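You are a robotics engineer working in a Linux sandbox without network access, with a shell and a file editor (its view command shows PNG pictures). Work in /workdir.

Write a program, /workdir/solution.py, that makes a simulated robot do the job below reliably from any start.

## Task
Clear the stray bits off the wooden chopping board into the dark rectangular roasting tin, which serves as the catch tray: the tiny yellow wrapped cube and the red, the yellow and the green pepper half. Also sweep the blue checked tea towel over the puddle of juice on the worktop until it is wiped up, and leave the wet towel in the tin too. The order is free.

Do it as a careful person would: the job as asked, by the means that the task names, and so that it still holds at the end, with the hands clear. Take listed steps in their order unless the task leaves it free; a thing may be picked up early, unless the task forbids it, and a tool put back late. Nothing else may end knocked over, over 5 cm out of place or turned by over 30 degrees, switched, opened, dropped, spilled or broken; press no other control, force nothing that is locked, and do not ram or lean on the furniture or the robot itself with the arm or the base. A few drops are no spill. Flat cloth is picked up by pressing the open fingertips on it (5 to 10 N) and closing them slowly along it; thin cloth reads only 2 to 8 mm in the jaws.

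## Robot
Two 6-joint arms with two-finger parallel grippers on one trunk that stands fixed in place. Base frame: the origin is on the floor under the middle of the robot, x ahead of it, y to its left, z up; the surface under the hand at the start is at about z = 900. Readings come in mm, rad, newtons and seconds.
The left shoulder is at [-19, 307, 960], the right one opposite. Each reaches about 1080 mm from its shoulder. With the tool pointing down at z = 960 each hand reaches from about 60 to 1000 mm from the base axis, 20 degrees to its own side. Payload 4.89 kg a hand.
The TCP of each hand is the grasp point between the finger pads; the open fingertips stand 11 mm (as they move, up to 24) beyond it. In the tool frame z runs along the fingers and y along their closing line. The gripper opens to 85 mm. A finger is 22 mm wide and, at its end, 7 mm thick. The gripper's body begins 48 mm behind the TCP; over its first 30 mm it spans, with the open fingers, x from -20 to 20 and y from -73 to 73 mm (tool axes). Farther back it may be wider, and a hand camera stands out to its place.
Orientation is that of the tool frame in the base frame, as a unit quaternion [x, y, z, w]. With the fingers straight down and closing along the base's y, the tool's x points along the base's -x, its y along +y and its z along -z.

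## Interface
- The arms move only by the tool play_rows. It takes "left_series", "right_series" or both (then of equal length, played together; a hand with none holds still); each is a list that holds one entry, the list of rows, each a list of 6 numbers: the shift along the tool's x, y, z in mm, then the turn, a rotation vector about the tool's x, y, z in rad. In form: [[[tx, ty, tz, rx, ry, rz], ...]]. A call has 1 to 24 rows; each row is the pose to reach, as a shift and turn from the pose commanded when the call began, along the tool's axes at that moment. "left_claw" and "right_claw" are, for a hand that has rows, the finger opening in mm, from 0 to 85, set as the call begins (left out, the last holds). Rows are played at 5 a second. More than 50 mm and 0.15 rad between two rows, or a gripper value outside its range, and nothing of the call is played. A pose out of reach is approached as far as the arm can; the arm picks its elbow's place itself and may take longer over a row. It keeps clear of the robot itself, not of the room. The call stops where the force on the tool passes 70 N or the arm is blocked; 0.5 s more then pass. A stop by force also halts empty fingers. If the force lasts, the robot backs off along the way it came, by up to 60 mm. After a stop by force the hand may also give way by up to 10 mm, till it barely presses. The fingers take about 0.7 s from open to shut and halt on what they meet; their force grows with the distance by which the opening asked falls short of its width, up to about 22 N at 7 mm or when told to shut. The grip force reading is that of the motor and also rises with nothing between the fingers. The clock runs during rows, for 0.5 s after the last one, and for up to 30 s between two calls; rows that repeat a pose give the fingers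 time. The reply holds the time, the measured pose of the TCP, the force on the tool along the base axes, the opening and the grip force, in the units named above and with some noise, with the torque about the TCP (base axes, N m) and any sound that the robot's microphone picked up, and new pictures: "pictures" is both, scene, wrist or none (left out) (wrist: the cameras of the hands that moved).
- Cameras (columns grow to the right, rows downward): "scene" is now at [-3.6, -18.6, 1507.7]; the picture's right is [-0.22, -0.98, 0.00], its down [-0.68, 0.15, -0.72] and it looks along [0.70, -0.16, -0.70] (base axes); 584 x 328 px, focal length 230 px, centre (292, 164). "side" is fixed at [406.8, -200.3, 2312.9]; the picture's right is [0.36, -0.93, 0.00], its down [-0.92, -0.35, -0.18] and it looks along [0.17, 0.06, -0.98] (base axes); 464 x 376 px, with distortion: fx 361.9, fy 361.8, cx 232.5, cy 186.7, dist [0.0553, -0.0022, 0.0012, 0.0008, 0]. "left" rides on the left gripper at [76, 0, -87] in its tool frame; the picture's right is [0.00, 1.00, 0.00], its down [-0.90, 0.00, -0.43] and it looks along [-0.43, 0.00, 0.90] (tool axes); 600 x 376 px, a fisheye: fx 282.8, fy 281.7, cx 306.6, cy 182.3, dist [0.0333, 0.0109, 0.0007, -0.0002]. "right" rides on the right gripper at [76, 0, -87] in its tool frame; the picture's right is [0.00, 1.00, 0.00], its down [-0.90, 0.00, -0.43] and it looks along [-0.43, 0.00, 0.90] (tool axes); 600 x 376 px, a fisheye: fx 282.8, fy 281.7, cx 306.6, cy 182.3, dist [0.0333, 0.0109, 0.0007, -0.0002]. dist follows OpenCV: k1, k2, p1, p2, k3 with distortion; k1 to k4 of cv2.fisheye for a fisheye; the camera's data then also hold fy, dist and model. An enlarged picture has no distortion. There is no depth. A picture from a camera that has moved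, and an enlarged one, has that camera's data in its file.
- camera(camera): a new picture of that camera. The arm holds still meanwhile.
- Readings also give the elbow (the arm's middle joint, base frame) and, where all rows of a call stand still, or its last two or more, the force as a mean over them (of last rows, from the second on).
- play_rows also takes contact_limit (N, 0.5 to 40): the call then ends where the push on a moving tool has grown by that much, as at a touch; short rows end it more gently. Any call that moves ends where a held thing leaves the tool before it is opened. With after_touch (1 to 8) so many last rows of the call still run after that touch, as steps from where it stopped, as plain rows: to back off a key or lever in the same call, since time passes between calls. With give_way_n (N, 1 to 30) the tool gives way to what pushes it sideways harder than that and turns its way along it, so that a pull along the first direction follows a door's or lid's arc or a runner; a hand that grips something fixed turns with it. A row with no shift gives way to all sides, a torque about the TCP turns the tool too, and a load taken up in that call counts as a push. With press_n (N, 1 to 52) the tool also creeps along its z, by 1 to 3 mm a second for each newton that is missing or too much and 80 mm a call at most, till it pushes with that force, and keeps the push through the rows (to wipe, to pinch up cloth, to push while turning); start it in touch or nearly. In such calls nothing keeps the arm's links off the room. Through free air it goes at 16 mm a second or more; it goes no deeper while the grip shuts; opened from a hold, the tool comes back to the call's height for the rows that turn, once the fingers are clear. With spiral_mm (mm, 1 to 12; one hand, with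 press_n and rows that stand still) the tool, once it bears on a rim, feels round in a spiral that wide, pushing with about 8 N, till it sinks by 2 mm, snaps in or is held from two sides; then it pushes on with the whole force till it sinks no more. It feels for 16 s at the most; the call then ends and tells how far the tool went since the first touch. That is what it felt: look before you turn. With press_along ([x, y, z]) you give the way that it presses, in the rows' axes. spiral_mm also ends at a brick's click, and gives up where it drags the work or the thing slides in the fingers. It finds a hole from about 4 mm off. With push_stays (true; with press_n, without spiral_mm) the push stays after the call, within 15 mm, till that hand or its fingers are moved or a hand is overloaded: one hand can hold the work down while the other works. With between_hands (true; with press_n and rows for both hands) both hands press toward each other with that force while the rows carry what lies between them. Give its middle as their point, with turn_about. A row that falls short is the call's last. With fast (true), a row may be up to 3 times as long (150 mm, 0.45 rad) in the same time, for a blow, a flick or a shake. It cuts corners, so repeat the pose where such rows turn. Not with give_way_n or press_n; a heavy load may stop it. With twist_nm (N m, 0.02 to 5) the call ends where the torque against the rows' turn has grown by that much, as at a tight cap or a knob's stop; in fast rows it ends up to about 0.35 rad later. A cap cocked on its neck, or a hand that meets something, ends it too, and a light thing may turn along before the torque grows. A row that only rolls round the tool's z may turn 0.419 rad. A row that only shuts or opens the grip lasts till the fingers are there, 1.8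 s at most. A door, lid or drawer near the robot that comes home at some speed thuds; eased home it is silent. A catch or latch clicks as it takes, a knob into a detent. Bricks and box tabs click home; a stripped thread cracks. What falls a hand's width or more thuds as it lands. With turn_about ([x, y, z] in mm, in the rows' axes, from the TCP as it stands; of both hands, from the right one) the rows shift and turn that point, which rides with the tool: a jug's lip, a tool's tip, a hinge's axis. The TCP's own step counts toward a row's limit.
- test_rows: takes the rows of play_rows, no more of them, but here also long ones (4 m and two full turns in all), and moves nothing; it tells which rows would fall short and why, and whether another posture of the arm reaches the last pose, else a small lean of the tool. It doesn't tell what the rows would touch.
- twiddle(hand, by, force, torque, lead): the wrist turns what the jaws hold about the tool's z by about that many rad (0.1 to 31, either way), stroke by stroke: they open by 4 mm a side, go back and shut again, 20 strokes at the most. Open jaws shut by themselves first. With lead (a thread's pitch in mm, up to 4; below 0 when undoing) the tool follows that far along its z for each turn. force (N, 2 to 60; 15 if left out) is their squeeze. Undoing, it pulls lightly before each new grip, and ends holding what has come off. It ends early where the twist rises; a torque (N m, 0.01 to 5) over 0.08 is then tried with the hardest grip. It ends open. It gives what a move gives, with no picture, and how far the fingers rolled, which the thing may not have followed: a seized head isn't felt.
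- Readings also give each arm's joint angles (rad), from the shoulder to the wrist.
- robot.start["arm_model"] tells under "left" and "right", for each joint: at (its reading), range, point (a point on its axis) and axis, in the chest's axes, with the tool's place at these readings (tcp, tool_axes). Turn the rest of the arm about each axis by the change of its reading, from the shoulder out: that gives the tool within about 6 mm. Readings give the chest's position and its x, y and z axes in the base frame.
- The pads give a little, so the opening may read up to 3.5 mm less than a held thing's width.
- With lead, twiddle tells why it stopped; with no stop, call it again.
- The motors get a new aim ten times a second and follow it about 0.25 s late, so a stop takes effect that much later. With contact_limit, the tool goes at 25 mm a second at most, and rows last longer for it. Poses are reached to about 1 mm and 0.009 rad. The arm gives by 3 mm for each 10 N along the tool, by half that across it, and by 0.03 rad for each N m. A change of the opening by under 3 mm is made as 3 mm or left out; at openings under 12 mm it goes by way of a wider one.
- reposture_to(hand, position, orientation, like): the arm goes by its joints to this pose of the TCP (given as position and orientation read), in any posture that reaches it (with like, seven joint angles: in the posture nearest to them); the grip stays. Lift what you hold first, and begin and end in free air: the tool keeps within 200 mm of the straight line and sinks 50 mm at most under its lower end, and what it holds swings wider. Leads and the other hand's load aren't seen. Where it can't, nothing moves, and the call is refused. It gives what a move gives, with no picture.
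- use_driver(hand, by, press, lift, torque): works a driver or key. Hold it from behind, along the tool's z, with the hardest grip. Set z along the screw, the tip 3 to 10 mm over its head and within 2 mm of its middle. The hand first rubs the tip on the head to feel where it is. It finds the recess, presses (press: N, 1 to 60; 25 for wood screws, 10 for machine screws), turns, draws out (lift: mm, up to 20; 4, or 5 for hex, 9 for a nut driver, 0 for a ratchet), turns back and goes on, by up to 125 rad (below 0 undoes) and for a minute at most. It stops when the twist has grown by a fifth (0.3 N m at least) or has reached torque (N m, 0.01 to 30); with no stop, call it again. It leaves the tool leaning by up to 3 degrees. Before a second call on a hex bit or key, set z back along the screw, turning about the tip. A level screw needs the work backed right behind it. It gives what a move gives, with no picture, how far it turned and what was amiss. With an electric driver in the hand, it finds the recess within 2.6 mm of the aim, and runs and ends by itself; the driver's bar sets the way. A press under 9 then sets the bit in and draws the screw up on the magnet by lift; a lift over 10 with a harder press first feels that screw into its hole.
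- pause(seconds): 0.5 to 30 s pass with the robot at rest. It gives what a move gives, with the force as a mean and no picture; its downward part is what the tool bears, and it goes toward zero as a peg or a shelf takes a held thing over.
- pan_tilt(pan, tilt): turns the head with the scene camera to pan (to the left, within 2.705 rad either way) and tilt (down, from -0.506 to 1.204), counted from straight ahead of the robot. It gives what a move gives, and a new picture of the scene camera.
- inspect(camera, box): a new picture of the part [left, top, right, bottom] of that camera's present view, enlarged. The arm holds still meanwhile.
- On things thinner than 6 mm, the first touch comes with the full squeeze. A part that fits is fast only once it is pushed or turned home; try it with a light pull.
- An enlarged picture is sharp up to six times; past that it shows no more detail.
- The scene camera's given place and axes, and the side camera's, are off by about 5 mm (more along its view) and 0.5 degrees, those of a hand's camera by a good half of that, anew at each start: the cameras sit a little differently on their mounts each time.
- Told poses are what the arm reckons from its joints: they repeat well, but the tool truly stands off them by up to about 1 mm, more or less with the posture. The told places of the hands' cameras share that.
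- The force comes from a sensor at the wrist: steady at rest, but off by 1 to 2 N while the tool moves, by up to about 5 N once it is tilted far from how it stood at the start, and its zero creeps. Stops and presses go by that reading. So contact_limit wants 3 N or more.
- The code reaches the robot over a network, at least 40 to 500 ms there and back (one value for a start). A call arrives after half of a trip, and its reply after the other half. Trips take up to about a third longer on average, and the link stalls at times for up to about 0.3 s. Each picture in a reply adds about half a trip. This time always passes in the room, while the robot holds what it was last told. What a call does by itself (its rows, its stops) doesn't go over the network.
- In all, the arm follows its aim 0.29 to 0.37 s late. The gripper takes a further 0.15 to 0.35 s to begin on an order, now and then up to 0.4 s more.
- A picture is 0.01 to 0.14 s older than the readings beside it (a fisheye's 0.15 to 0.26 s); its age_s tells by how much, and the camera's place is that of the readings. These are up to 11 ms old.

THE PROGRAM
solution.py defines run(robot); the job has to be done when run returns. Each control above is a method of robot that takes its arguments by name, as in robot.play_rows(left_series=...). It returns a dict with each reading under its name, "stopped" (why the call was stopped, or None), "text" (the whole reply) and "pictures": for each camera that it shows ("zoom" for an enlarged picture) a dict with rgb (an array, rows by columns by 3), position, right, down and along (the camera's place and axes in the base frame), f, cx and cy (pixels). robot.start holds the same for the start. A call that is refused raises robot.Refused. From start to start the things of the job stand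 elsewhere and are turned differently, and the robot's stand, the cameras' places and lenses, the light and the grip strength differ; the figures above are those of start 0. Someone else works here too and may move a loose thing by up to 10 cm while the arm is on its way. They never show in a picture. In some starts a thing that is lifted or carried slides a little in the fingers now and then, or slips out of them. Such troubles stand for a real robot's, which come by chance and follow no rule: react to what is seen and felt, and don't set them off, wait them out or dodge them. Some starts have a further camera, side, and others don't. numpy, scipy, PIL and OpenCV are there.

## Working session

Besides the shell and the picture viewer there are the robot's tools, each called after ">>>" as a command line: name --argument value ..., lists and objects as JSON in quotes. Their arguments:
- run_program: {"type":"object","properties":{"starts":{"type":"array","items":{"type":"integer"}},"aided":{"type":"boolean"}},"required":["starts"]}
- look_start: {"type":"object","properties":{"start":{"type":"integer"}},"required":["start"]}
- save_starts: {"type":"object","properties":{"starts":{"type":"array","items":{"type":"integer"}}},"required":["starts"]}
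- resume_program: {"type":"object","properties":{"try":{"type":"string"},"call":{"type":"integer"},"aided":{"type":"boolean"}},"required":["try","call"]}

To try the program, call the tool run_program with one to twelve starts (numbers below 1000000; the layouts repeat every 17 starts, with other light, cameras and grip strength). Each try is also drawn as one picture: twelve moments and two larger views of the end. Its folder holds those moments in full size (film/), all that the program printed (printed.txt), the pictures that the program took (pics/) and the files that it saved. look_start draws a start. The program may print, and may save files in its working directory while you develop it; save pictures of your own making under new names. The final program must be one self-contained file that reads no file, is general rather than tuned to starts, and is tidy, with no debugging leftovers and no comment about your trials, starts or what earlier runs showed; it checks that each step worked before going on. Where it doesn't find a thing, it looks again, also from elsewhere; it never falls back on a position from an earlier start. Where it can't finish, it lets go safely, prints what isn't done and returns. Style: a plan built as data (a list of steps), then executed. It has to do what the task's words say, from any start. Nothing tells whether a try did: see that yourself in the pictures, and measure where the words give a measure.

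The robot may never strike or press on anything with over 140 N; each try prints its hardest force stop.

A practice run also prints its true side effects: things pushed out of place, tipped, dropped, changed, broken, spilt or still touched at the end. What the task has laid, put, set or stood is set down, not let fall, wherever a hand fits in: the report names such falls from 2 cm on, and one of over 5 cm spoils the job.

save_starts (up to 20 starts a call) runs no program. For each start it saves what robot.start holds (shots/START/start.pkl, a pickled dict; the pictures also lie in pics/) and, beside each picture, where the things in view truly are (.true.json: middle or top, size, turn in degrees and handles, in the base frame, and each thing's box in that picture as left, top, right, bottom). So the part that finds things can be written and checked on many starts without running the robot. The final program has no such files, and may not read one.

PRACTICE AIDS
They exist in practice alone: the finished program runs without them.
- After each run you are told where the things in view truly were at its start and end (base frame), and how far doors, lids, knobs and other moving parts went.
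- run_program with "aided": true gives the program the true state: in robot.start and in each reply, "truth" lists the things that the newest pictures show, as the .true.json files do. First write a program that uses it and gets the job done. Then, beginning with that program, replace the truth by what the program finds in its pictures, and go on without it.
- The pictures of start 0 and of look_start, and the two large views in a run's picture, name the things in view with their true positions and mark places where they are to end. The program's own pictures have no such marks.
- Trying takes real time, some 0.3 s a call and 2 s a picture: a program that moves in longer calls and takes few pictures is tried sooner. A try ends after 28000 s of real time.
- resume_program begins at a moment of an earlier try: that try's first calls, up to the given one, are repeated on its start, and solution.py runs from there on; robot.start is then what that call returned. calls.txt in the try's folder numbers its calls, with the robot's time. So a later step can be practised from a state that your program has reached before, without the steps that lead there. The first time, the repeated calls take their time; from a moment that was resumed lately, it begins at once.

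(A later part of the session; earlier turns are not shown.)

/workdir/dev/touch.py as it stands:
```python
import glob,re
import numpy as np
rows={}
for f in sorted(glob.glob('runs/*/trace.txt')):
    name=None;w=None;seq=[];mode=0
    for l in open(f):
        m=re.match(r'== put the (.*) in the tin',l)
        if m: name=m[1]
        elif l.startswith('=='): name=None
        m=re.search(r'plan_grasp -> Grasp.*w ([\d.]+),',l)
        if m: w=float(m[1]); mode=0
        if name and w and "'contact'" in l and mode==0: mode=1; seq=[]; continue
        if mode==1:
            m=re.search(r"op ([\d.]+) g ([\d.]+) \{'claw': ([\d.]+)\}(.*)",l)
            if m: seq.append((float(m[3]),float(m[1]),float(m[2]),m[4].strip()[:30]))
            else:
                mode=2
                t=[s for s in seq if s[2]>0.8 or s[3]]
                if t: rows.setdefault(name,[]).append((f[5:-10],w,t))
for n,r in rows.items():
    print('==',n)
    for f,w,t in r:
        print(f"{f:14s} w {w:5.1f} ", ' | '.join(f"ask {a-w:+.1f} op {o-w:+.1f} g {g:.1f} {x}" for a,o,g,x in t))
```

>>> run_program --starts '[98,96,97,99,103]'

```text
start 98: the program ran to its end; ended at 287 s after 130 calls; force stops 0; side effects: none; picture: runs/038_start98/film.png
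truly, at the start (base frame, mm): green pepper half middle [817.0, -395.0, 936.0], turned -148.0 degrees; roasting tin middle [413.0, -293.0, 932.0], turned 87.0 degrees; red pepper half middle [687.0, -377.0, 934.0], turned -96.0 degrees; yellow pepper half middle [752.0, -281.0, 933.0], turned 91.0 degrees; stock cube middle [658.0, -467.0, 923.0], turned -22.0 degrees; tea towel middle [740.0, -782.0, 903.0], its own corners [[903.0, -902.0, 901.0], [901.0, -897.0, 903.0], [894.0, -898.0, 904.0], [890.0, -897.0, 906.0]], 26% lying open; spring onion middle [430.0, 48.0, 904.0], turned -90.0 degrees; spring onion middle [502.0, 97.0, 904.0], turned -90.0 degrees; spring onion middle [475.0, 164.0, 905.0], turned -90.0 degrees
truly, at the end (base frame, mm): green pepper half middle [370.0, -209.0, 922.0], turned -173.0 degrees; roasting tin middle [413.0, -293.0, 932.0], turned 87.0 degrees; red pepper half middle [351.0, -376.0, 920.0], turned -122.0 degrees; yellow pepper half middle [464.0, -215.0, 919.0], turned 88.0 degrees; stock cube middle [449.0, -389.0, 909.0], turned -6.0 degrees; tea towel middle [409.0, -308.0, 935.0], its own corners [[520.0, -406.0, 906.0], [453.0, -252.0, 905.0], [447.0, -259.0, 910.0], [465.0, -194.0, 924.0]], 13% lying open; teaspoon middle [460.0, 350.0, 907.0], turned -82.0 degrees; pastry brush middle [540.0, 370.0, 906.0], turned -75.0 degrees; spring onion middle [475.0, 164.0, 905.0], turned -90.0 degrees
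truly, parts that move: kitchen scale tare button slides from 0 (shut) to 2 (open) mm: -0 at the start, -0 to -0 on the way, -0 at the end; right middle cupboard door turns from 0 (shut) to 108 (open) degrees: 0 at the start, 0 to 0 on the way, 0 at the end; top pan unit pan drawer slides from 0 (shut) to 475 (open) mm: 0 at the start, 0 to 0 on the way, 0 at the end
The job is done.

start 96: the program ran to its end; ended at 316 s after 130 calls; force stops 0; side effects: none; picture: runs/038_start96/film.png
truly, at the start (base frame, mm): green pepper half middle [767.0, -295.0, 936.0], turned -148.0 degrees; roasting tin middle [374.0, -229.0, 932.0], turned -86.0 degrees; red pepper half middle [640.0, -333.0, 934.0], turned -10.0 degrees; yellow pepper half middle [681.0, -179.0, 933.0], turned -90.0 degrees; stock cube middle [630.0, -410.0, 923.0], turned -90.0 degrees; tea towel middle [690.0, -682.0, 903.0], its own corners [[853.0, -802.0, 901.0], [851.0, -797.0, 903.0], [844.0, -798.0, 904.0], [840.0, -797.0, 906.0]], 26% lying open; spring onion middle [380.0, 148.0, 904.0], turned -90.0 degrees; spring onion middle [452.0, 197.0, 904.0], turned -90.0 degrees; spring onion middle [425.0, 264.0, 905.0], turned -90.0 degrees
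truly, at the end (base frame, mm): green pepper half middle [321.0, -151.0, 922.0], turned -163.0 degrees; roasting tin middle [374.0, -229.0, 932.0], turned -86.0 degrees; red pepper half middle [334.0, -327.0, 920.0], turned 17.0 degrees; yellow pepper half middle [406.0, -145.0, 919.0], turned -85.0 degrees; stock cube middle [424.0, -325.0, 909.0], turned -86.0 degrees; tea towel middle [374.0, -236.0, 932.0], its own corners [[432.0, -179.0, 905.0], [403.0, -172.0, 906.0], [429.0, -179.0, 928.0], [435.0, -181.0, 929.0]], 12% lying open; spring onion middle [425.0, 264.0, 905.0], turned -90.0 degrees; teaspoon middle [410.0, 450.0, 907.0], turned -82.0 degrees; spring onion middle [452.0, 197.0, 904.0], turned -90.0 degrees; spring onion middle [380.0, 148.0, 904.0], turned -90.0 degrees; pastry brush middle [490.0, 470.0, 906.0], turned -75.0 degrees
truly, parts that move: kitchen scale tare button slides from 0 (shut) to 2 (open) mm: -0 at the start, -0 to -0 on the way, -0 at the end; right middle cupboard door turns from 0 (shut) to 108 (open) degrees: 0 at the start, 0 to 0 on the way, 0 at the end; top pan unit pan drawer slides from 0 (shut) to 475 (open) mm: 0 at the start, 0 to 0 on the way, 0 at the end
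The job is done.

start 97: the program ran to its end; ended at 297 s after 132 calls; force stops 0; side effects: none; picture: runs/038_start97/film.png
truly, at the start (base frame, mm): green pepper half middle [767.0, -295.0, 936.0], turned -148.0 degrees; roasting tin middle [390.0, -250.0, 932.0], turned -90.0 degrees; red pepper half middle [614.0, -265.0, 934.0], turned -90.0 degrees; yellow pepper half middle [703.0, -186.0, 933.0], turned -88.0 degrees; stock cube middle [669.0, -339.0, 923.0], turned -27.0 degrees; tea towel middle [690.0, -682.0, 903.0], its own corners [[853.0, -802.0, 901.0], [851.0, -797.0, 903.0], [844.0, -798.0, 904.0], [839.0, -798.0, 906.0]], 26% lying open; spring onion middle [380.0, 148.0, 904.0], turned -90.0 degrees; spring onion middle [452.0, 197.0, 904.0], turned -90.0 degrees; spring onion middle [425.0, 264.0, 905.0], turned -90.0 degrees; sea bream middle [725.0, 40.0, 919.0]; sea bream middle [712.0, -52.0, 920.0]; baking dish middle [745.0, -4.0, 931.0], turned -82.0 degrees; oil bowl middle [717.0, -444.0, 937.0], turned -90.0 degrees; chopping board middle [698.0, -300.0, 909.0], turned -78.0 degrees; top sea bream middle [787.0, -24.0, 928.0]; lemon juice bottle middle [841.0, -124.0, 946.0], turned -79.0 degrees
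truly, at the end (base frame, mm): green pepper half middle [339.0, -170.0, 922.0], turned -171.0 degrees; roasting tin middle [390.0, -250.0, 932.0], turned -90.0 degrees; red pepper half middle [340.0, -336.0, 920.0], turned -115.0 degrees; yellow pepper half middle [431.0, -168.0, 919.0], turned -88.0 degrees; stock cube middle [429.0, -341.0, 909.0], turned 2.0 degrees; tea towel middle [387.0, -266.0, 936.0], its own corners [[490.0, -387.0, 905.0], [439.0, -200.0, 905.0], [443.0, -205.0, 910.0], [439.0, -215.0, 919.0]], 12% lying open; spring onion middle [425.0, 264.0, 905.0], turned -90.0 degrees; teaspoon middle [410.0, 450.0, 907.0], turned -82.0 degrees; spring onion middle [452.0, 197.0, 904.0], turned -90.0 degrees; spring onion middle [380.0, 148.0, 904.0], turned -90.0 degrees; pastry brush middle [490.0, 470.0, 906.0], turned -75.0 degrees
truly, parts that move: kitchen scale tare button slides from 0 (shut) to 2 (open) mm: -0 at the start, -0 to -0 on the way, -0 at the end; right middle cupboard door turns from 0 (shut) to 108 (open) degrees: 0 at the start, 0 to 0 on the way, 0 at the end; top pan unit pan drawer slides from 0 (shut) to 475 (open) mm: 0 at the start, 0 to 0 on the way, 0 at the end
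The job is done.

start 99: the program ran to its end; ended at 309 s after 144 calls; force stops 0; side effects: none; picture: runs/038_start99/film.png
truly, at the start (base frame, mm): green pepper half middle [772.0, -252.0, 936.0], turned 87.0 degrees; roasting tin middle [390.0, -250.0, 932.0], turned -90.0 degrees; red pepper half middle [590.0, -206.0, 934.0], turned 170.0 degrees; yellow pepper half middle [679.0, -233.0, 933.0], turned -5.0 degrees; stock cube middle [632.0, -477.0, 923.0], turned 53.0 degrees; tea towel middle [690.0, -682.0, 903.0], its own corners [[853.0, -802.0, 901.0], [851.0, -797.0, 903.0], [844.0, -798.0, 904.0], [839.0, -798.0, 906.0]], 26% lying open; spring onion middle [380.0, 148.0, 904.0], turned -90.0 degrees; spring onion middle [452.0, 197.0, 904.0], turned -90.0 degrees; spring onion middle [425.0, 264.0, 905.0], turned -90.0 degrees; oil bowl middle [717.0, -444.0, 937.0], turned -90.0 degrees; sea bream middle [712.0, -52.0, 920.0]; sea bream middle [725.0, 40.0, 919.0]
truly, at the end (base frame, mm): green pepper half middle [342.0, -164.0, 922.0], turned 113.0 degrees; roasting tin middle [390.0, -250.0, 932.0], turned -90.0 degrees; red pepper half middle [334.0, -335.0, 920.0], turned 150.0 degrees; yellow pepper half middle [422.0, -167.0, 919.0], turned -94.0 degrees; stock cube middle [429.0, -339.0, 909.0], turned 1.0 degrees; tea towel middle [385.0, -269.0, 936.0], its own corners [[466.0, -354.0, 915.0], [417.0, -205.0, 930.0], [429.0, -203.0, 930.0], [445.0, -208.0, 927.0]], 13% lying open; spring onion middle [425.0, 264.0, 905.0], turned -90.0 degrees; teaspoon middle [410.0, 450.0, 907.0], turned -82.0 degrees; spring onion middle [452.0, 197.0, 904.0], turned -90.0 degrees; spring onion middle [380.0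, 148.0, 904.0], turned -90.0 degrees; pastry brush middle [490.0, 470.0, 906.0], turned -75.0 degrees
truly, parts that move: kitchen scale tare button slides from 0 (shut) to 2 (open) mm: -0 at the start, -0 to -0 on the way, -0 at the end; right middle cupboard door turns from 0 (shut) to 108 (open) degrees: 0 at the start, 0 to 0 on the way, 0 at the end; top pan unit pan drawer slides from 0 (shut) to 475 (open) mm: 0 at the start, 0 to 0 on the way, 0 at the end
The yellow pepper half was not caught by the fingers.
The job is done.

start 103: the program ran to its end; ended at 319 s after 132 calls; force stops 0; side effects: none; picture: runs/038_start103/film.png
truly, at the start (base frame, mm): green pepper half middle [776.0, -237.0, 936.0], turned 97.0 degrees; roasting tin middle [390.0, -250.0, 932.0], turned -90.0 degrees; red pepper half middle [680.0, -310.0, 934.0], turned -97.0 degrees; yellow pepper half middle [681.0, -179.0, 933.0], turned -90.0 degrees; stock cube middle [612.0, -167.0, 923.0], turned -97.0 degrees; tea towel middle [690.0, -682.0, 903.0], its own corners [[853.0, -802.0, 901.0], [851.0, -797.0, 903.0], [844.0, -798.0, 904.0], [839.0, -798.0, 906.0]], 26% lying open; oil bowl middle [717.0, -444.0, 937.0], turned -90.0 degrees; chopping board middle [698.0, -300.0, 909.0], turned -78.0 degrees; spring onion middle [380.0, 148.0, 904.0], turned -90.0 degrees; spring onion middle [452.0, 197.0, 904.0], turned -90.0 degrees; spring onion middle [425.0, 264.0, 905.0], turned -90.0 degrees; wrapped cucumber middle [876.0, -409.0, 937.0], turned -158.0 degrees; yam middle [896.0, -230.0, 943.0], turned -95.0 degrees; sea bream middle [712.0, -52.0, 920.0]; lemon juice bottle middle [841.0, -124.0, 946.0], turned -79.0 degrees
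truly, at the end (base frame, mm): green pepper half middle [345.0, -164.0, 922.0], turned 114.0 degrees; roasting tin middle [390.0, -250.0, 932.0], turned -90.0 degrees; red pepper half middle [338.0, -334.0, 920.0], turned -113.0 degrees; yellow pepper half middle [434.0, -168.0, 919.0], turned -88.0 degrees; stock cube middle [427.0, -340.0, 909.0], turned -90.0 degrees; tea towel middle [377.0, -258.0, 937.0], its own corners [[493.0, -331.0, 905.0], [427.0, -180.0, 919.0], [438.0, -172.0, 927.0], [442.0, -155.0, 923.0]], 11% lying open; spring onion middle [425.0, 264.0, 905.0], turned -90.0 degrees; teaspoon middle [410.0, 450.0, 907.0], turned -82.0 degrees; spring onion middle [452.0, 197.0, 904.0], turned -90.0 degrees; spring onion middle [380.0, 148.0, 904.0], turned -90.0 degrees; pastry brush middle [490.0, 470.0, 906.0], turned -75.0 degrees
truly, parts that move: kitchen scale tare button slides from 0 (shut) to 2 (open) mm: -0 at the start, -0 to -0 on the way, -0 at the end; right middle cupboard door turns from 0 (shut) to 108 (open) degrees: 0 at the start, 0 to 0 on the way, 0 at the end; top pan unit pan drawer slides from 0 (shut) to 475 (open) mm: 0 at the start, 0 to 0 on the way, 0 at the end
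The job is done.
```

```bash
cd /workdir; python dev/touch.py | grep -E "^==|^038" | cut -c1-170; grep -A40 "== put the yellow pepper" runs/038_start99/trace.txt | cut -c1-220; grep -c "left the tool" runs/038*/trace.txt; grep "left the tool" runs/038*/trace.txt | cut -c1-200
```

```text
== yellow cube
038_start103   w  33.9  ask -5.5 op -2.7 g 14.7 
038_start96    w  34.0  ask -5.5 op -2.8 g 12.8 
038_start97    w  24.5  ask -5.5 op -2.1 g 17.4 
038_start98    w  24.6  ask -5.5 op -2.2 g 15.9 
038_start99    w  25.3  ask -5.5 op -2.9 g 12.5 
== red pepper half
038_start103   w  63.0  ask -7.0 op -7.8 g 33.5  | ask -10.1 op -7.3 g 11.0 
038_start96    w  62.3  ask -7.0 op -3.1 g 18.2 
038_start97    w  62.4  ask -7.0 op -3.6 g 11.4 
038_start98    w  62.1  ask -7.0 op -3.6 g 11.2 
038_start99    w  62.7  ask -7.0 op -4.2 g 11.7 
== yellow pepper half
038_start103   w  66.7  ask -7.5 op -4.3 g 15.7 
038_start96    w  66.5  ask -7.5 op -3.6 g 15.6 
038_start97    w  65.8  ask -7.5 op -3.2 g 18.9 
038_start98    w  66.4  ask -7.5 op -3.5 g 15.2 
038_start99    w  73.3  ask -7.5 op -6.7 g 1.9  | ask -10.6 op -9.7 g 2.2  | ask -13.7 op -13.5 g 2.4  | ask -16.8 op -15.8 g 2.6 
038_start99    w  69.2  ask -7.5 op -6.0 g 3.7 stopped in row 1 (right hand): | ask -10.6 op -8.0 g 11.0 
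== green pepper half
038_start103   w  72.3  ask -8.5 op -5.1 g 18.1 
038_start96    w  71.0  ask -8.5 op -5.8 g 9.8 
038_start97    w  70.5  ask -8.5 op -5.4 g 13.1 
038_start98    w  71.4  ask -8.5 op -5.4 g 8.6 
038_start99    w  73.6  ask -8.5 op -5.6 g 12.7 
== put the yellow pepper half in the tin
56 t 110.2 [678.6, -234.9, 1250.7] yaw 0 q1 0.082 F [0.2, 0.8, -0.5] op 85.3 g 0.0 {'claw': 85.0}  
57 inspect {'camera': 'right', 'box': [163, 0, 451, 233]}
   (pk 15)
   # find_bits -> [yellow pepper half@[679.0, -234.0] a4226, green pepper half@[772.0, -254.0] a4609] 
   # plan_grasp -> Grasp([679.1, -232.9], yaw -9, lean 0.0, w 74.2, z 939.6, cost 35) 
58 t 113.2 [678.2, -232.2, 1045.2] yaw -9 q1 0.086 F [-0.3, 0.1, -0.2] op 85.3 g 0.0 {'claw': 85.0}  
59 inspect {'camera': 'right', 'box': [175, 18, 437, 265]}
   (pk 16)
   # find_bits -> [yellow pepper half@[680.0, -233.0] a4216] 
   # plan_grasp -> Grasp([680.2, -232.7], yaw 0, lean 0.0, w 73.3, z 939.9, cost 35) 
60 t 115.1 [680.6, -232.5, 1030.5] yaw 0 q1 0.084 F [-0.2, 0.0, 0.3] op 85.3 g 0.0 {'claw': 85.0}  
61 t 120.2 [680.9, -233.9, 939.6] yaw 0 q1 0.084 F [0.8, -0.5, -0.5] op 85.3 g 0.1 {'contact': 4}  
62 t 121.5 [680.9, -233.9, 939.7] yaw 0 q1 0.084 F [1.1, -0.3, -0.4] op 80.2 g 0.5 {'claw': 80.1}  
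63 t 122.7 [680.7, -233.6, 940.3] yaw 0 q1 0.084 F [0.1, 0.2, 0.3] op 75.5 g 0.6 {'claw': 75.3}  
64 t 124.0 [680.8, -233.5, 942.0] yaw 0 q1 0.082 F [-0.6, 1.1, 3.2] op 66.6 g 1.9 {'claw': 65.8}  
65 t 125.4 [680.6, -233.0, 942.8] yaw 0 q1 0.082 F [1.1, 1.9, 4.8] op 63.6 g 2.2 {'claw': 62.7}  
66 t 126.9 [680.6, -232.6, 943.3] yaw 0 q1 0.08 F [-0.3, 0.3, 6.3] op 59.8 g 2.4 {'claw': 59.6}  
67 t 128.4 [680.6, -232.9, 943.9] yaw 0 q1 0.082 F [0.1, 1.7, 6.3] op 57.5 g 2.6 {'claw': 56.5}  
68 t 130.4 [680.5, -233.0, 943.6] yaw 0 q1 0.08 F [-0.4, -0.4, -0.2] op 74.5 g 0.5 {'claw': 73.5}  
69 t 132.5 [679.9, -233.5, 1016.9] yaw 0 q1 0.084 F [-0.4, 0.4, -0.4] op 74.1 g 0.1   
   # pick -> None 
70 t 135.2 [682.0, -233.4, 1250.1] yaw 0 q1 0.086 F [0.1, 0.8, -1.0] op 85.3 g 0.0 {'claw': 85.0}  
71 inspect {'camera': 'right', 'box': [164, 0, 451, 235]}
   (pk 17)
   # find_bits -> [yellow pepper half@[625.0, -198.0] a4191, green pepper half@[772.0, -254.0] a4590] 
   # plan_grasp -> Grasp([628.0, -190.6], yaw 66, lean 0.0, w 69.1, z 941.2, cost 26) 
72 t 138.8 [627.9, -189.4, 1045.3] yaw 66 q1 0.164 F [-0.3, -0.9, -0.8] op 85.3 g 0.0 {'claw': 85.0}  
73 inspect {'camera': 'right', 'box': [170, 1, 434, 257]}
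   (pk 18)
   # find_bits -> [yellow pepper half@[626.0, -197.0] a4171] 
   # plan_grasp -> Grasp([627.3, -193.0], yaw 75, lean 0.0, w 69.2, z 941.2, cost 27) 
74 t 140.7 [626.7, -193.0, 1030.4] yaw 75 q1 0.161 F [0.0, -0.3, -1.3] op 85.3 g 0.1 {'claw': 85.0}  
75 t 145.8 [627.9, -192.7, 941.1] yaw 75 q1 0.161 F [-0.7, -0.3, -0.7] op 85.3 g 0.0 {'contact': 4}  
76 t 147.0 [627.8, -192.7, 941.1] yaw 75 q1 0.161 F [-0.5, 0.0, -0.5] op 77.9 g 0.0 {'claw': 78.1}  
77 t 148.3 [627.9, -192.7, 941.1] yaw 75 q1 0.161 F [-0.7, -0.1, -0.8] op 71.1 g 0.1 {'claw': 71.2}  
78 t 150.2 [628.0, -192.6, 941.3] yaw 75 q1 0.159 F [0.0, -0.2, -0.8] op 63.2 g 3.7 {'claw': 61.7} stopped in row 1 (right hand): the held thing left the tool 
79 t 151.8 [628.2, -192.5, 942.1] yaw 75 q1 0.159 F [-0.3, -0.3, 1.7] op 61.2 g 11.0 {'claw': 58.6}  
80 t 154.1 [628.0, -192.4, 1019.2] yaw 75 q1 0.159 F [0.1, -0.2, -1.9] op 61.2 g 10.9   
   # pick -> 23.84 
81 t 157.4 [426.7, -167.9, 1020.2] yaw 1 q1 0.297 F [0.3, -0.7, -1.3] op 61.2 g 10.2   
runs/038_start103/trace.txt:0
runs/038_start96/trace.txt:0
runs/038_start97/trace.txt:0
runs/038_start98/trace.txt:0
runs/038_start99/trace.txt:1
runs/038_start99/trace.txt:78 t 150.2 [628.0, -192.6, 941.3] yaw 75 q1 0.159 F [0.0, -0.2, -0.8] op 63.2 g 3.7 {'claw': 61.7} stopped in row 1 (right hand): the held thing left the tool 
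```

```bash
cd /workdir && grep -A24 "== put the red pepper" runs/038_start103/trace.txt | cut -c1-200; cat dev/peek.py; sed -n 58,70p runs/038_start99/calls.txt; cp dev/peek.py solution.py
```

```text
== put the red pepper half in the tin
38 t 82.7 [683.9, -308.2, 1250.9] yaw 0 q1 -0.037 F [-0.7, -0.2, -0.3] op 85.2 g 0.0 {'claw': 85.0}  
39 inspect {'camera': 'right', 'box': [161, 0, 449, 235]}
   (pk 12)
   # find_bits -> [red pepper half@[684.0, -310.0] a3007, yellow pepper half@[681.0, -180.0] a4143, green pepper half@[777.0, -240.0] a4494] 
   # plan_grasp -> Grasp([685.1, -312.8], yaw 18, lean 0.0, w 63.6, z 944.1, cost 21) 
40 t 86.2 [684.7, -312.8, 1046.4] yaw 18 q1 -0.044 F [0.2, -0.1, 0.5] op 85.2 g 0.0 {'claw': 85.0}  
41 inspect {'camera': 'right', 'box': [178, 19, 441, 263]}
   (pk 13)
   # find_bits -> [red pepper half@[683.0, -310.0] a3011] 
   # plan_grasp -> Grasp([684.2, -313.1], yaw 15, lean 0.0, w 63.0, z 944.2, cost 22) 
42 t 88.0 [683.7, -313.0, 1031.6] yaw 15 q1 -0.044 F [0.7, 0.7, 0.3] op 85.2 g 0.1 {'claw': 85.0}  
43 t 93.3 [684.3, -312.8, 943.8] yaw 15 q1 -0.042 F [-0.4, -0.4, 0.1] op 85.2 g 0.1 {'contact': 4}  
44 t 94.8 [684.3, -312.8, 943.9] yaw 15 q1 -0.042 F [0.0, -0.4, 0.4] op 78.5 g 0.1 {'claw': 78.3}  
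45 t 96.4 [684.4, -312.8, 943.9] yaw 15 q1 -0.042 F [-0.3, -0.4, 0.1] op 72.5 g 0.1 {'claw': 71.7}  
46 t 98.0 [684.4, -312.8, 943.9] yaw 15 q1 -0.042 F [-0.3, -0.1, 0.4] op 65.3 g 0.1 {'claw': 65.0}  
47 t 99.5 [684.5, -312.9, 945.2] yaw 15 q1 -0.042 F [-0.3, 0.0, 3.7] op 55.2 g 33.5 {'claw': 56.0}  
48 t 101.9 [684.4, -312.9, 944.5] yaw 15 q1 -0.042 F [0.0, 0.2, 0.4] op 55.7 g 11.0 {'claw': 52.9}  
49 t 104.5 [684.7, -313.3, 1021.5] yaw 15 q1 -0.044 F [-0.1, 0.3, -1.0] op 55.7 g 10.5   
   # pick -> 24.76 
50 t 108.6 [341.8, -339.4, 1021.3] yaw 0 q1 -0.199 F [-0.2, -0.4, -0.2] op 55.7 g 10.4   
51 camera {'camera': 'scene'}
   # find_tin -> Rect([377.0, -258.0], 89) 
52 t 115.5 [341.6, -339.6, 930.6] yaw 0 q1 -0.201 F [0.0, 0.4, 0.5] op 55.7 g 10.6 {'contact': 4} stopped in row 17 (right hand): TOUCH 
53 t 117.5 [341.6, -339.6, 930.6] yaw 0 q1 -0.201 F [-0.3, 0.3, 0.5] op 72.0 g 0.1 {'claw': 71.7}  
def run(robot):
    r = robot.start
    print({k: r[k] for k in ("t", "right_position", "right_opening", "right_grasp_force", "right_contact_force")}, r.get("stopped"))
58 113.2 s play_rows
59 113.2 s inspect
60 115.1 s play_rows
61 120.2 s play_rows
62 121.5 s play_rows
63 122.7 s play_rows
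64 124.0 s play_rows
65 125.4 s play_rows
66 126.9 s play_rows
67 128.4 s play_rows
68 130.4 s play_rows
69 132.5 s play_rows
70 135.2 s play_rows
```

```bash
cd /workdir && cat > solution.py <<'E'
def run(robot):
    def claw(w, n=3):
        return robot.play_rows(right_series=[[[0, 0, 0, 0, 0, 0]] * n], right_claw=float(w))
    for w in (52, 49, 46, 43, 40, 30, 0):
        r = claw(w); print(w, r["right_opening"], r["right_grasp_force"], r.get("stopped") or "", r["text"].count("crack"), end=" | ")
    r = claw(70); r = claw(54); print("again", r["right_opening"], r["right_grasp_force"])
E
```

```text
(no output)
```

>>> resume_program --try "038_start103" --call 46

```text
start 103: the program ran to its end; ended at 117 s after 9 calls; force stops 0; side effects: red pepper broken; picture: runs/039_start103/film.png
truly, at the start (base frame, mm): green pepper half middle [776.0, -237.0, 936.0], turned 97.0 degrees; roasting tin middle [390.0, -250.0, 932.0], turned -90.0 degrees; red pepper half middle [680.0, -310.0, 934.0], turned -97.0 degrees; yellow pepper half middle [681.0, -179.0, 933.0], turned -90.0 degrees; stock cube middle [612.0, -167.0, 923.0], turned -97.0 degrees; tea towel middle [690.0, -682.0, 903.0], its own corners [[853.0, -802.0, 901.0], [851.0, -797.0, 903.0], [844.0, -798.0, 904.0], [839.0, -798.0, 906.0]], 26% lying open; oil bowl middle [717.0, -444.0, 937.0], turned -90.0 degrees; chopping board middle [698.0, -300.0, 909.0], turned -78.0 degrees; spring onion middle [380.0, 148.0, 904.0], turned -90.0 degrees; spring onion middle [452.0, 197.0, 904.0], turned -90.0 degrees; spring onion middle [425.0, 264.0, 905.0], turned -90.0 degrees; wrapped cucumber middle [876.0, -409.0, 937.0], turned -158.0 degrees; yam middle [896.0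, -230.0, 943.0], turned -95.0 degrees; sea bream middle [712.0, -52.0, 920.0]; lemon juice bottle middle [841.0, -124.0, 946.0], turned -79.0 degrees
truly, at the end (base frame, mm): green pepper half middle [776.0, -237.0, 936.0], turned 97.0 degrees; roasting tin middle [390.0, -250.0, 932.0], turned -90.0 degrees; red pepper half middle [680.0, -309.0, 934.0], turned -97.0 degrees; yellow pepper half middle [681.0, -179.0, 933.0], turned -90.0 degrees; stock cube middle [427.0, -340.0, 909.0], turned -90.0 degrees; tea towel middle [690.0, -682.0, 903.0], its own corners [[853.0, -802.0, 901.0], [851.0, -797.0, 903.0], [844.0, -798.0, 904.0], [839.0, -798.0, 906.0]], 26% lying open; chopping board middle [698.0, -300.0, 909.0], turned -78.0 degrees; oil bowl middle [717.0, -444.0, 937.0], turned -90.0 degrees; wrapped cucumber middle [876.0, -409.0, 937.0], turned -158.0 degrees; yam middle [896.0, -230.0, 943.0], turned -95.0 degrees; lemon juice bottle middle [841.0, -124.0, 946.0], turned -79.0 degrees; sea bream middle [712.0, -52.0, 920.0]; serving platter middle [951.0, -246.0, 910.0], turned -85.0 degrees; bottle cap middle [892.0, -113.0, 951.0], turned -79.0 degrees; plantain middle [986.0, -258.0, 937.0], turned -85.0 degrees; top sea bream middle [787.0, -24.0, 928.0]
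truly, parts that move: right middle cupboard door turns from 0 (shut) to 108 (open) degrees: 0 at the start, 0 to 0 on the way, 0 at the end
52 55.9 19.2  0 | 49 53.3 20.9  0 | 46 51.1 24.7  0 | 43 49.2 33.5  0 | 40 47.5 35.3  0 | 30 47.5 35.5  0 | 0 47.5 35.2  0 | again 54.5 0.1
```

```bash
cd /workdir; sed -i 's/for w in (52, 49, 46, 43, 40, 30, 0)/for w in (52, 49, 46, 46, 46)/' solution.py
```

```text
(no output)
```

>>> resume_program --try "038_start103" --call 46

```text
start 103: the program ran to its end; ended at 114 s after 7 calls; force stops 0; side effects: red pepper broken; red pepper is still touched; picture: runs/040_start103/film.png
truly, at the start (base frame, mm): green pepper half middle [776.0, -237.0, 936.0], turned 97.0 degrees; roasting tin middle [390.0, -250.0, 932.0], turned -90.0 degrees; red pepper half middle [680.0, -310.0, 934.0], turned -97.0 degrees; yellow pepper half middle [681.0, -179.0, 933.0], turned -90.0 degrees; stock cube middle [612.0, -167.0, 923.0], turned -97.0 degrees; tea towel middle [690.0, -682.0, 903.0], its own corners [[853.0, -802.0, 901.0], [851.0, -797.0, 903.0], [844.0, -798.0, 904.0], [839.0, -798.0, 906.0]], 26% lying open; oil bowl middle [717.0, -444.0, 937.0], turned -90.0 degrees; chopping board middle [698.0, -300.0, 909.0], turned -78.0 degrees; spring onion middle [380.0, 148.0, 904.0], turned -90.0 degrees; spring onion middle [452.0, 197.0, 904.0], turned -90.0 degrees; spring onion middle [425.0, 264.0, 905.0], turned -90.0 degrees; wrapped cucumber middle [876.0, -409.0, 937.0], turned -158.0 degrees; yam middle [896.0, -230.0, 943.0], turned -95.0 degrees; sea bream middle [712.0, -52.0, 920.0]; lemon juice bottle middle [841.0, -124.0, 946.0], turned -79.0 degrees
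truly, at the end (base frame, mm): green pepper half middle [776.0, -237.0, 936.0], turned 97.0 degrees; roasting tin middle [390.0, -250.0, 932.0], turned -90.0 degrees; red pepper half middle [680.0, -309.0, 934.0], turned -97.0 degrees; yellow pepper half middle [681.0, -179.0, 933.0], turned -90.0 degrees; stock cube middle [427.0, -340.0, 909.0], turned -90.0 degrees; tea towel middle [690.0, -682.0, 903.0], its own corners [[853.0, -802.0, 901.0], [851.0, -797.0, 903.0], [844.0, -798.0, 904.0], [839.0, -798.0, 906.0]], 26% lying open; chopping board middle [698.0, -300.0, 909.0], turned -78.0 degrees; oil bowl middle [717.0, -444.0, 937.0], turned -90.0 degrees; wrapped cucumber middle [876.0, -409.0, 937.0], turned -158.0 degrees; yam middle [896.0, -230.0, 943.0], turned -95.0 degrees; lemon juice bottle middle [841.0, -124.0, 946.0], turned -79.0 degrees; sea bream middle [712.0, -52.0, 920.0]; serving platter middle [951.0, -246.0, 910.0], turned -85.0 degrees; bottle cap middle [892.0, -113.0, 951.0], turned -79.0 degrees; plantain middle [986.0, -258.0, 937.0], turned -85.0 degrees; top sea bream middle [787.0, -24.0, 928.0]
52 55.9 19.2  0 | 49 53.3 20.9  0 | 46 51.1 24.7  0 | 46 51.1 25.4  0 | 46 51.1 24.1  0 | again 54.7 2.5
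```

```bash
cd /workdir && sed -i 's/for w in (52, 49, 46, 46, 46)/for w in (52, 52, 52, 52)/' solution.py
```

```text
(no output)
```

>>> resume_program --try "038_start103" --call 46

```text
start 103: the program ran to its end; ended at 110 s after 6 calls; force stops 0; side effects: red pepper is still touched; picture: runs/041_start103/film.png
truly, at the start (base frame, mm): green pepper half middle [776.0, -237.0, 936.0], turned 97.0 degrees; roasting tin middle [390.0, -250.0, 932.0], turned -90.0 degrees; red pepper half middle [680.0, -310.0, 934.0], turned -97.0 degrees; yellow pepper half middle [681.0, -179.0, 933.0], turned -90.0 degrees; stock cube middle [612.0, -167.0, 923.0], turned -97.0 degrees; tea towel middle [690.0, -682.0, 903.0], its own corners [[853.0, -802.0, 901.0], [851.0, -797.0, 903.0], [844.0, -798.0, 904.0], [839.0, -798.0, 906.0]], 26% lying open; oil bowl middle [717.0, -444.0, 937.0], turned -90.0 degrees; chopping board middle [698.0, -300.0, 909.0], turned -78.0 degrees; spring onion middle [380.0, 148.0, 904.0], turned -90.0 degrees; spring onion middle [452.0, 197.0, 904.0], turned -90.0 degrees; spring onion middle [425.0, 264.0, 905.0], turned -90.0 degrees; wrapped cucumber middle [876.0, -409.0, 937.0], turned -158.0 degrees; yam middle [896.0, -230.0, 943.0], turned -95.0 degrees; sea bream middle [712.0, -52.0, 920.0]; lemon juice bottle middle [841.0, -124.0, 946.0], turned -79.0 degrees
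truly, at the end (base frame, mm): green pepper half middle [776.0, -237.0, 936.0], turned 97.0 degrees; roasting tin middle [390.0, -250.0, 932.0], turned -90.0 degrees; red pepper half middle [680.0, -309.0, 934.0], turned -97.0 degrees; yellow pepper half middle [681.0, -179.0, 933.0], turned -90.0 degrees; stock cube middle [427.0, -340.0, 909.0], turned -90.0 degrees; tea towel middle [690.0, -682.0, 903.0], its own corners [[853.0, -802.0, 901.0], [851.0, -797.0, 903.0], [844.0, -798.0, 904.0], [839.0, -798.0, 906.0]], 26% lying open; chopping board middle [698.0, -300.0, 909.0], turned -78.0 degrees; oil bowl middle [717.0, -444.0, 937.0], turned -90.0 degrees; wrapped cucumber middle [876.0, -409.0, 937.0], turned -158.0 degrees; yam middle [896.0, -230.0, 943.0], turned -95.0 degrees; lemon juice bottle middle [841.0, -124.0, 946.0], turned -79.0 degrees; sea bream middle [712.0, -52.0, 920.0]; serving platter middle [951.0, -246.0, 910.0], turned -85.0 degrees; bottle cap middle [892.0, -113.0, 951.0], turned -79.0 degrees; plantain middle [986.0, -258.0, 937.0], turned -85.0 degrees; top sea bream middle [787.0, -24.0, 928.0]
52 55.9 19.2  0 | 52 55.9 19.2  0 | 52 55.9 19.7  0 | 52 55.9 19.7  0 | again 56.9 11.1
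```

```bash
cd /workdir && sed -i 's/for w in (52, 52, 52, 52)/for w in (52, 49, 49, 49)/' solution.py
```

```text
(no output)
```

>>> resume_program --try "038_start103" --call 46

```text
start 103: the program ran to its end; ended at 111 s after 6 calls; force stops 0; side effects: red pepper broken; red pepper is still touched; picture: runs/042_start103/film.png
truly, at the start (base frame, mm): green pepper half middle [776.0, -237.0, 936.0], turned 97.0 degrees; roasting tin middle [390.0, -250.0, 932.0], turned -90.0 degrees; red pepper half middle [680.0, -310.0, 934.0], turned -97.0 degrees; yellow pepper half middle [681.0, -179.0, 933.0], turned -90.0 degrees; stock cube middle [612.0, -167.0, 923.0], turned -97.0 degrees; tea towel middle [690.0, -682.0, 903.0], its own corners [[853.0, -802.0, 901.0], [851.0, -797.0, 903.0], [844.0, -798.0, 904.0], [839.0, -798.0, 906.0]], 26% lying open; oil bowl middle [717.0, -444.0, 937.0], turned -90.0 degrees; chopping board middle [698.0, -300.0, 909.0], turned -78.0 degrees; spring onion middle [380.0, 148.0, 904.0], turned -90.0 degrees; spring onion middle [452.0, 197.0, 904.0], turned -90.0 degrees; spring onion middle [425.0, 264.0, 905.0], turned -90.0 degrees; wrapped cucumber middle [876.0, -409.0, 937.0], turned -158.0 degrees; yam middle [896.0, -230.0, 943.0], turned -95.0 degrees; sea bream middle [712.0, -52.0, 920.0]; lemon juice bottle middle [841.0, -124.0, 946.0], turned -79.0 degrees
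truly, at the end (base frame, mm): green pepper half middle [776.0, -237.0, 936.0], turned 97.0 degrees; roasting tin middle [390.0, -250.0, 932.0], turned -90.0 degrees; red pepper half middle [680.0, -309.0, 934.0], turned -97.0 degrees; yellow pepper half middle [681.0, -179.0, 933.0], turned -90.0 degrees; stock cube middle [427.0, -340.0, 909.0], turned -90.0 degrees; tea towel middle [690.0, -682.0, 903.0], its own corners [[853.0, -802.0, 901.0], [851.0, -797.0, 903.0], [844.0, -798.0, 904.0], [839.0, -798.0, 906.0]], 26% lying open; chopping board middle [698.0, -300.0, 909.0], turned -78.0 degrees; oil bowl middle [717.0, -444.0, 937.0], turned -90.0 degrees; wrapped cucumber middle [876.0, -409.0, 937.0], turned -158.0 degrees; yam middle [896.0, -230.0, 943.0], turned -95.0 degrees; lemon juice bottle middle [841.0, -124.0, 946.0], turned -79.0 degrees; sea bream middle [712.0, -52.0, 920.0]; serving platter middle [951.0, -246.0, 910.0], turned -85.0 degrees; bottle cap middle [892.0, -113.0, 951.0], turned -79.0 degrees; plantain middle [986.0, -258.0, 937.0], turned -85.0 degrees; top sea bream middle [787.0, -24.0, 928.0]
52 55.9 19.2  0 | 49 53.3 20.9  0 | 49 53.3 21.0  0 | 49 53.3 21.4  0 | again 54.7 2.0
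```

```bash
cd /workdir; cat > dev/grip4.py <<'E'
import numpy as np
FREE = 59.0
def run(robot):
    def claw(w, n=1):
        return robot.play_rows(right_series=[[[0, 0, 0, 0, 0, 0]] * n], right_claw=float(w))
    rng = np.random.default_rng(1); bounces = 0
    for k in range(60):
        short = rng.uniform(0.2, 3.1)
        claw(FREE + 8); claw(FREE - short + 3.1)
        r = claw(FREE - short)
        odd = r.get("stopped") or abs(r["right_opening"] - (FREE - short) - r["right_grasp_force"] / 4.5) > 1.3
        if odd:
            bounces += 1
            s = claw(54, 3)
            print(f"[{k} s{short:.1f} {r['right_opening']}/{r['right_grasp_force']} -> {s['right_opening']}/{s['right_grasp_force']}]", end=" ")
            if s["right_grasp_force"] < 6:
                print("crushed?"); break
        else:
            print(f"{short:.1f}:{r['right_grasp_force']}", end=" ")
    print("\nbounces", bounces)
E
cp dev/grip4.py solution.py
```

```text
(no output)
```

>>> resume_program --try "038_start103" --call 46

```text
start 103: the program ran to its end; ended at 397 s after 183 calls; force stops 0; side effects: red pepper broken; picture: runs/043_start103/film.png
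truly, at the start (base frame, mm): green pepper half middle [776.0, -237.0, 936.0], turned 97.0 degrees; roasting tin middle [390.0, -250.0, 932.0], turned -90.0 degrees; red pepper half middle [680.0, -310.0, 934.0], turned -97.0 degrees; yellow pepper half middle [681.0, -179.0, 933.0], turned -90.0 degrees; stock cube middle [612.0, -167.0, 923.0], turned -97.0 degrees; tea towel middle [690.0, -682.0, 903.0], its own corners [[853.0, -802.0, 901.0], [851.0, -797.0, 903.0], [844.0, -798.0, 904.0], [839.0, -798.0, 906.0]], 26% lying open; oil bowl middle [717.0, -444.0, 937.0], turned -90.0 degrees; chopping board middle [698.0, -300.0, 909.0], turned -78.0 degrees; spring onion middle [380.0, 148.0, 904.0], turned -90.0 degrees; spring onion middle [452.0, 197.0, 904.0], turned -90.0 degrees; spring onion middle [425.0, 264.0, 905.0], turned -90.0 degrees; wrapped cucumber middle [876.0, -409.0, 937.0], turned -158.0 degrees; yam middle [896.0, -230.0, 943.0], turned -95.0 degrees; sea bream middle [712.0, -52.0, 920.0]; lemon juice bottle middle [841.0, -124.0, 946.0], turned -79.0 degrees
truly, at the end (base frame, mm): green pepper half middle [776.0, -238.0, 936.0], turned 97.0 degrees; roasting tin middle [390.0, -250.0, 932.0], turned -90.0 degrees; red pepper half middle [680.0, -308.0, 934.0], turned -97.0 degrees; yellow pepper half middle [681.0, -179.0, 933.0], turned -90.0 degrees; stock cube middle [427.0, -340.0, 909.0], turned -90.0 degrees; tea towel middle [690.0, -682.0, 903.0], its own corners [[853.0, -802.0, 901.0], [851.0, -797.0, 903.0], [844.0, -798.0, 904.0], [839.0, -798.0, 906.0]], 26% lying open; chopping board middle [698.0, -300.0, 909.0], turned -78.0 degrees; oil bowl middle [717.0, -445.0, 937.0], turned -90.0 degrees; wrapped cucumber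 middle [876.0, -409.0, 937.0], turned -158.0 degrees; yam middle [896.0, -230.0, 943.0], turned -95.0 degrees; lemon juice bottle middle [841.0, -124.0, 946.0], turned -79.0 degrees; sea bream middle [712.0, -52.0, 920.0]; serving platter middle [951.0, -246.0, 910.0], turned -85.0 degrees; bottle cap middle [892.0, -113.0, 951.0], turned -79.0 degrees; plantain middle [986.0, -258.0, 937.0], turned -85.0 degrees; top sea bream middle [787.0, -24.0, 928.0]
[0 s1.7 58.3/2.8 -> 56.4/11.0] [1 s3.0 58.1/7.5 -> 55.9/9.7] 0.6:0.4 3.0:5.3 1.1:0.2 1.4:1.2 2.6:4.5 1.4:1.8 1.8:2.7 0.3:0.6 2.4:3.3 [11 s1.8 60.0/0.0 -> 55.9/8.2] 1.2:0.1 2.5:0.1 1.1:0.1 1.5:0.0 0.6:0.2 1.4:0.0 0.8:0.1 1.0:0.0 2.4:0.1 1.0:0.0 1.6:0.3 3.0:1.5 3.0:1.0 2.3:0.7 1.8:0.0 1.0:0.0 0.7:0.1 3.0:1.5 1.7:0.0 0.5:0.0 2.0:0.0 2.5:0.2 2.0:0.1 2.9:1.6 0.3:0.1 1.7:0.1 1.5:0.0 0.4:0.1 2.1:0.0 2.7:0.7 1.9:0.0 1.0:0.1 2.6:0.9 1.7:0.1 1.7:0.1 2.4:0.5 0.6:0.1 2.6:0.9 2.2:0.2 2.5:0.1 0.8:0.3 2.5:0.1 0.8:0.1 0.4:0.1 2.7:1.4 2.7:0.4 2.7:0.0 1.6:0.1 
bounces 3
```

```bash
cd /workdir; cat > dev/grip5.py <<'E'
import numpy as np
def run(robot):
    def claw(w, n=1):
        return robot.play_rows(right_series=[[[0, 0, 0, 0, 0, 0]] * n], right_claw=float(w))
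    rng = np.random.default_rng(1)
    for k in range(16):
        t0 = claw(rng.uniform(66, 80))["t"]
        r = robot.twiddle(hand="right", by=0.1 * (-1) ** k, force=4)
        if k < 2: print(r["text"][-420:] if k else r["text"], {a: b for a, b in r.items() if a not in ("text", "pictures") and not a.startswith(("left", "chest"))})
        s = claw(54, 2)
        print(f"[{r['t'] - t0:.1f}s {r['right_opening']}/{r['right_grasp_force']} -> {s['right_opening']}/{s['right_grasp_force']}]", end=" ")
        if s["right_grasp_force"] < 6:
            print("crushed?"); break
E
cp dev/grip5.py solution.py
```

```text
(no output)
```

>>> resume_program --try "038_start103" --call 46

```text
start 103: the program ran to its end; ended at 107 s after 3 calls; force stops 0; side effects: red pepper broken; picture: runs/044_start103/film.png
truly, at the start (base frame, mm): green pepper half middle [776.0, -237.0, 936.0], turned 97.0 degrees; roasting tin middle [390.0, -250.0, 932.0], turned -90.0 degrees; red pepper half middle [680.0, -310.0, 934.0], turned -97.0 degrees; yellow pepper half middle [681.0, -179.0, 933.0], turned -90.0 degrees; stock cube middle [612.0, -167.0, 923.0], turned -97.0 degrees; tea towel middle [690.0, -682.0, 903.0], its own corners [[853.0, -802.0, 901.0], [851.0, -797.0, 903.0], [844.0, -798.0, 904.0], [839.0, -798.0, 906.0]], 26% lying open; oil bowl middle [717.0, -444.0, 937.0], turned -90.0 degrees; chopping board middle [698.0, -300.0, 909.0], turned -78.0 degrees; spring onion middle [380.0, 148.0, 904.0], turned -90.0 degrees; spring onion middle [452.0, 197.0, 904.0], turned -90.0 degrees; spring onion middle [425.0, 264.0, 905.0], turned -90.0 degrees; wrapped cucumber middle [876.0, -409.0, 937.0], turned -158.0 degrees; yam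 middle [896.0, -230.0, 943.0], turned -95.0 degrees; sea bream middle [712.0, -52.0, 920.0]; lemon juice bottle middle [841.0, -124.0, 946.0], turned -79.0 degrees
truly, at the end (base frame, mm): green pepper half middle [776.0, -238.0, 936.0], turned 97.0 degrees; roasting tin middle [390.0, -250.0, 932.0], turned -90.0 degrees; red pepper half middle [681.0, -309.0, 934.0], turned -103.0 degrees; yellow pepper half middle [681.0, -179.0, 933.0], turned -90.0 degrees; stock cube middle [427.0, -340.0, 909.0], turned -90.0 degrees; tea towel middle [690.0, -682.0, 903.0], its own corners [[853.0, -802.0, 901.0], [851.0, -797.0, 903.0], [844.0, -798.0, 904.0], [839.0, -798.0, 906.0]], 26% lying open; chopping board middle [698.0, -300.0, 909.0], turned -78.0 degrees; oil bowl middle [717.0, -444.0, 937.0], turned -90.0 degrees; wrapped cucumber middle [876.0, -409.0, 937.0], turned -158.0 degrees; yam middle [896.0, -230.0, 943.0], turned -95.0 degrees; lemon juice bottle middle [841.0, -124.0, 946.0], turned -79.0 degrees; sea bream middle [712.0, -52.0, 920.0]; serving platter middle [951.0, -246.0, 910.0], turned -85.0 degrees; bottle cap middle [892.0, -113.0, 951.0], turned -79.0 degrees; plantain middle [986.0, -258.0, 937.0], turned -85.0 degrees; top sea bream middle [787.0, -24.0, 928.0]
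t: 105.2
left_position: [380.0, 300.3, 1289.8]
left_orientation: [0.001, 1.0, 0.0, -0.001]
left_contact_force: [0.1, 0.5, 0.4]
left_mean force: [0.15, 0.23, 0.27]
left_moment: [-0.07, 0.01, 0.0]
left_opening: 85.2
left_grasp_force: 0.1
left_joint angles: [-0.044, -0.332, 0.0, 1.452, 1.119, 1.571, -0.045]
left_elbow: [-78.0, 407.1, 1361.9]
right_position: [684.6, -312.9, 945.5]
right_orientation: [-0.081, 0.997, -0.002, 0.003]
right_contact_force: [-0.3, -0.3, -0.2]
right_mean force: [-0.07, 0.07, 0.47]
right_moment: [0.03, -0.04, 0.0]
right_opening: 71.3
right_grasp_force: 0.1
right_joint angles: [-0.042, 0.393, 0.0, 1.613, 2.012, 1.573, -0.204]
right_elbow: [222.9, -420.1, 1352.9]
chest position: [-0.2, 0.0, 960.0]
chest axes: [[1.0, 0.0, 0.0], [0.0, 1.0, 0.0], [0.0, 0.0, 1.0]]
head pan, tilt: [-0.583, 0.911]
fingers rolled: 0.105
strokes: 1 {'stopped': None, 't': 105.2, 'right_position': [684.6, -312.9, 945.5], 'right_orientation': [-0.081, 0.997, -0.002, 0.003], 'right_contact_force': [-0.3, -0.3, -0.2], 'right_mean force': [-0.07, 0.07, 0.47], 'right_moment': [0.03, -0.04, 0.0], 'right_opening': 71.3, 'right_grasp_force': 0.1, 'right_joint angles': [-0.042, 0.393, 0.0, 1.613, 2.012, 1.573, -0.204], 'right_elbow': [222.9, -420.1, 1352.9], 'head pan, tilt': [-0.583, 0.911], 'fingers rolled': 0.105, 'strokes': 1}
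[5.9s 71.3/0.1 -> 54.5/0.1] crushed?
```

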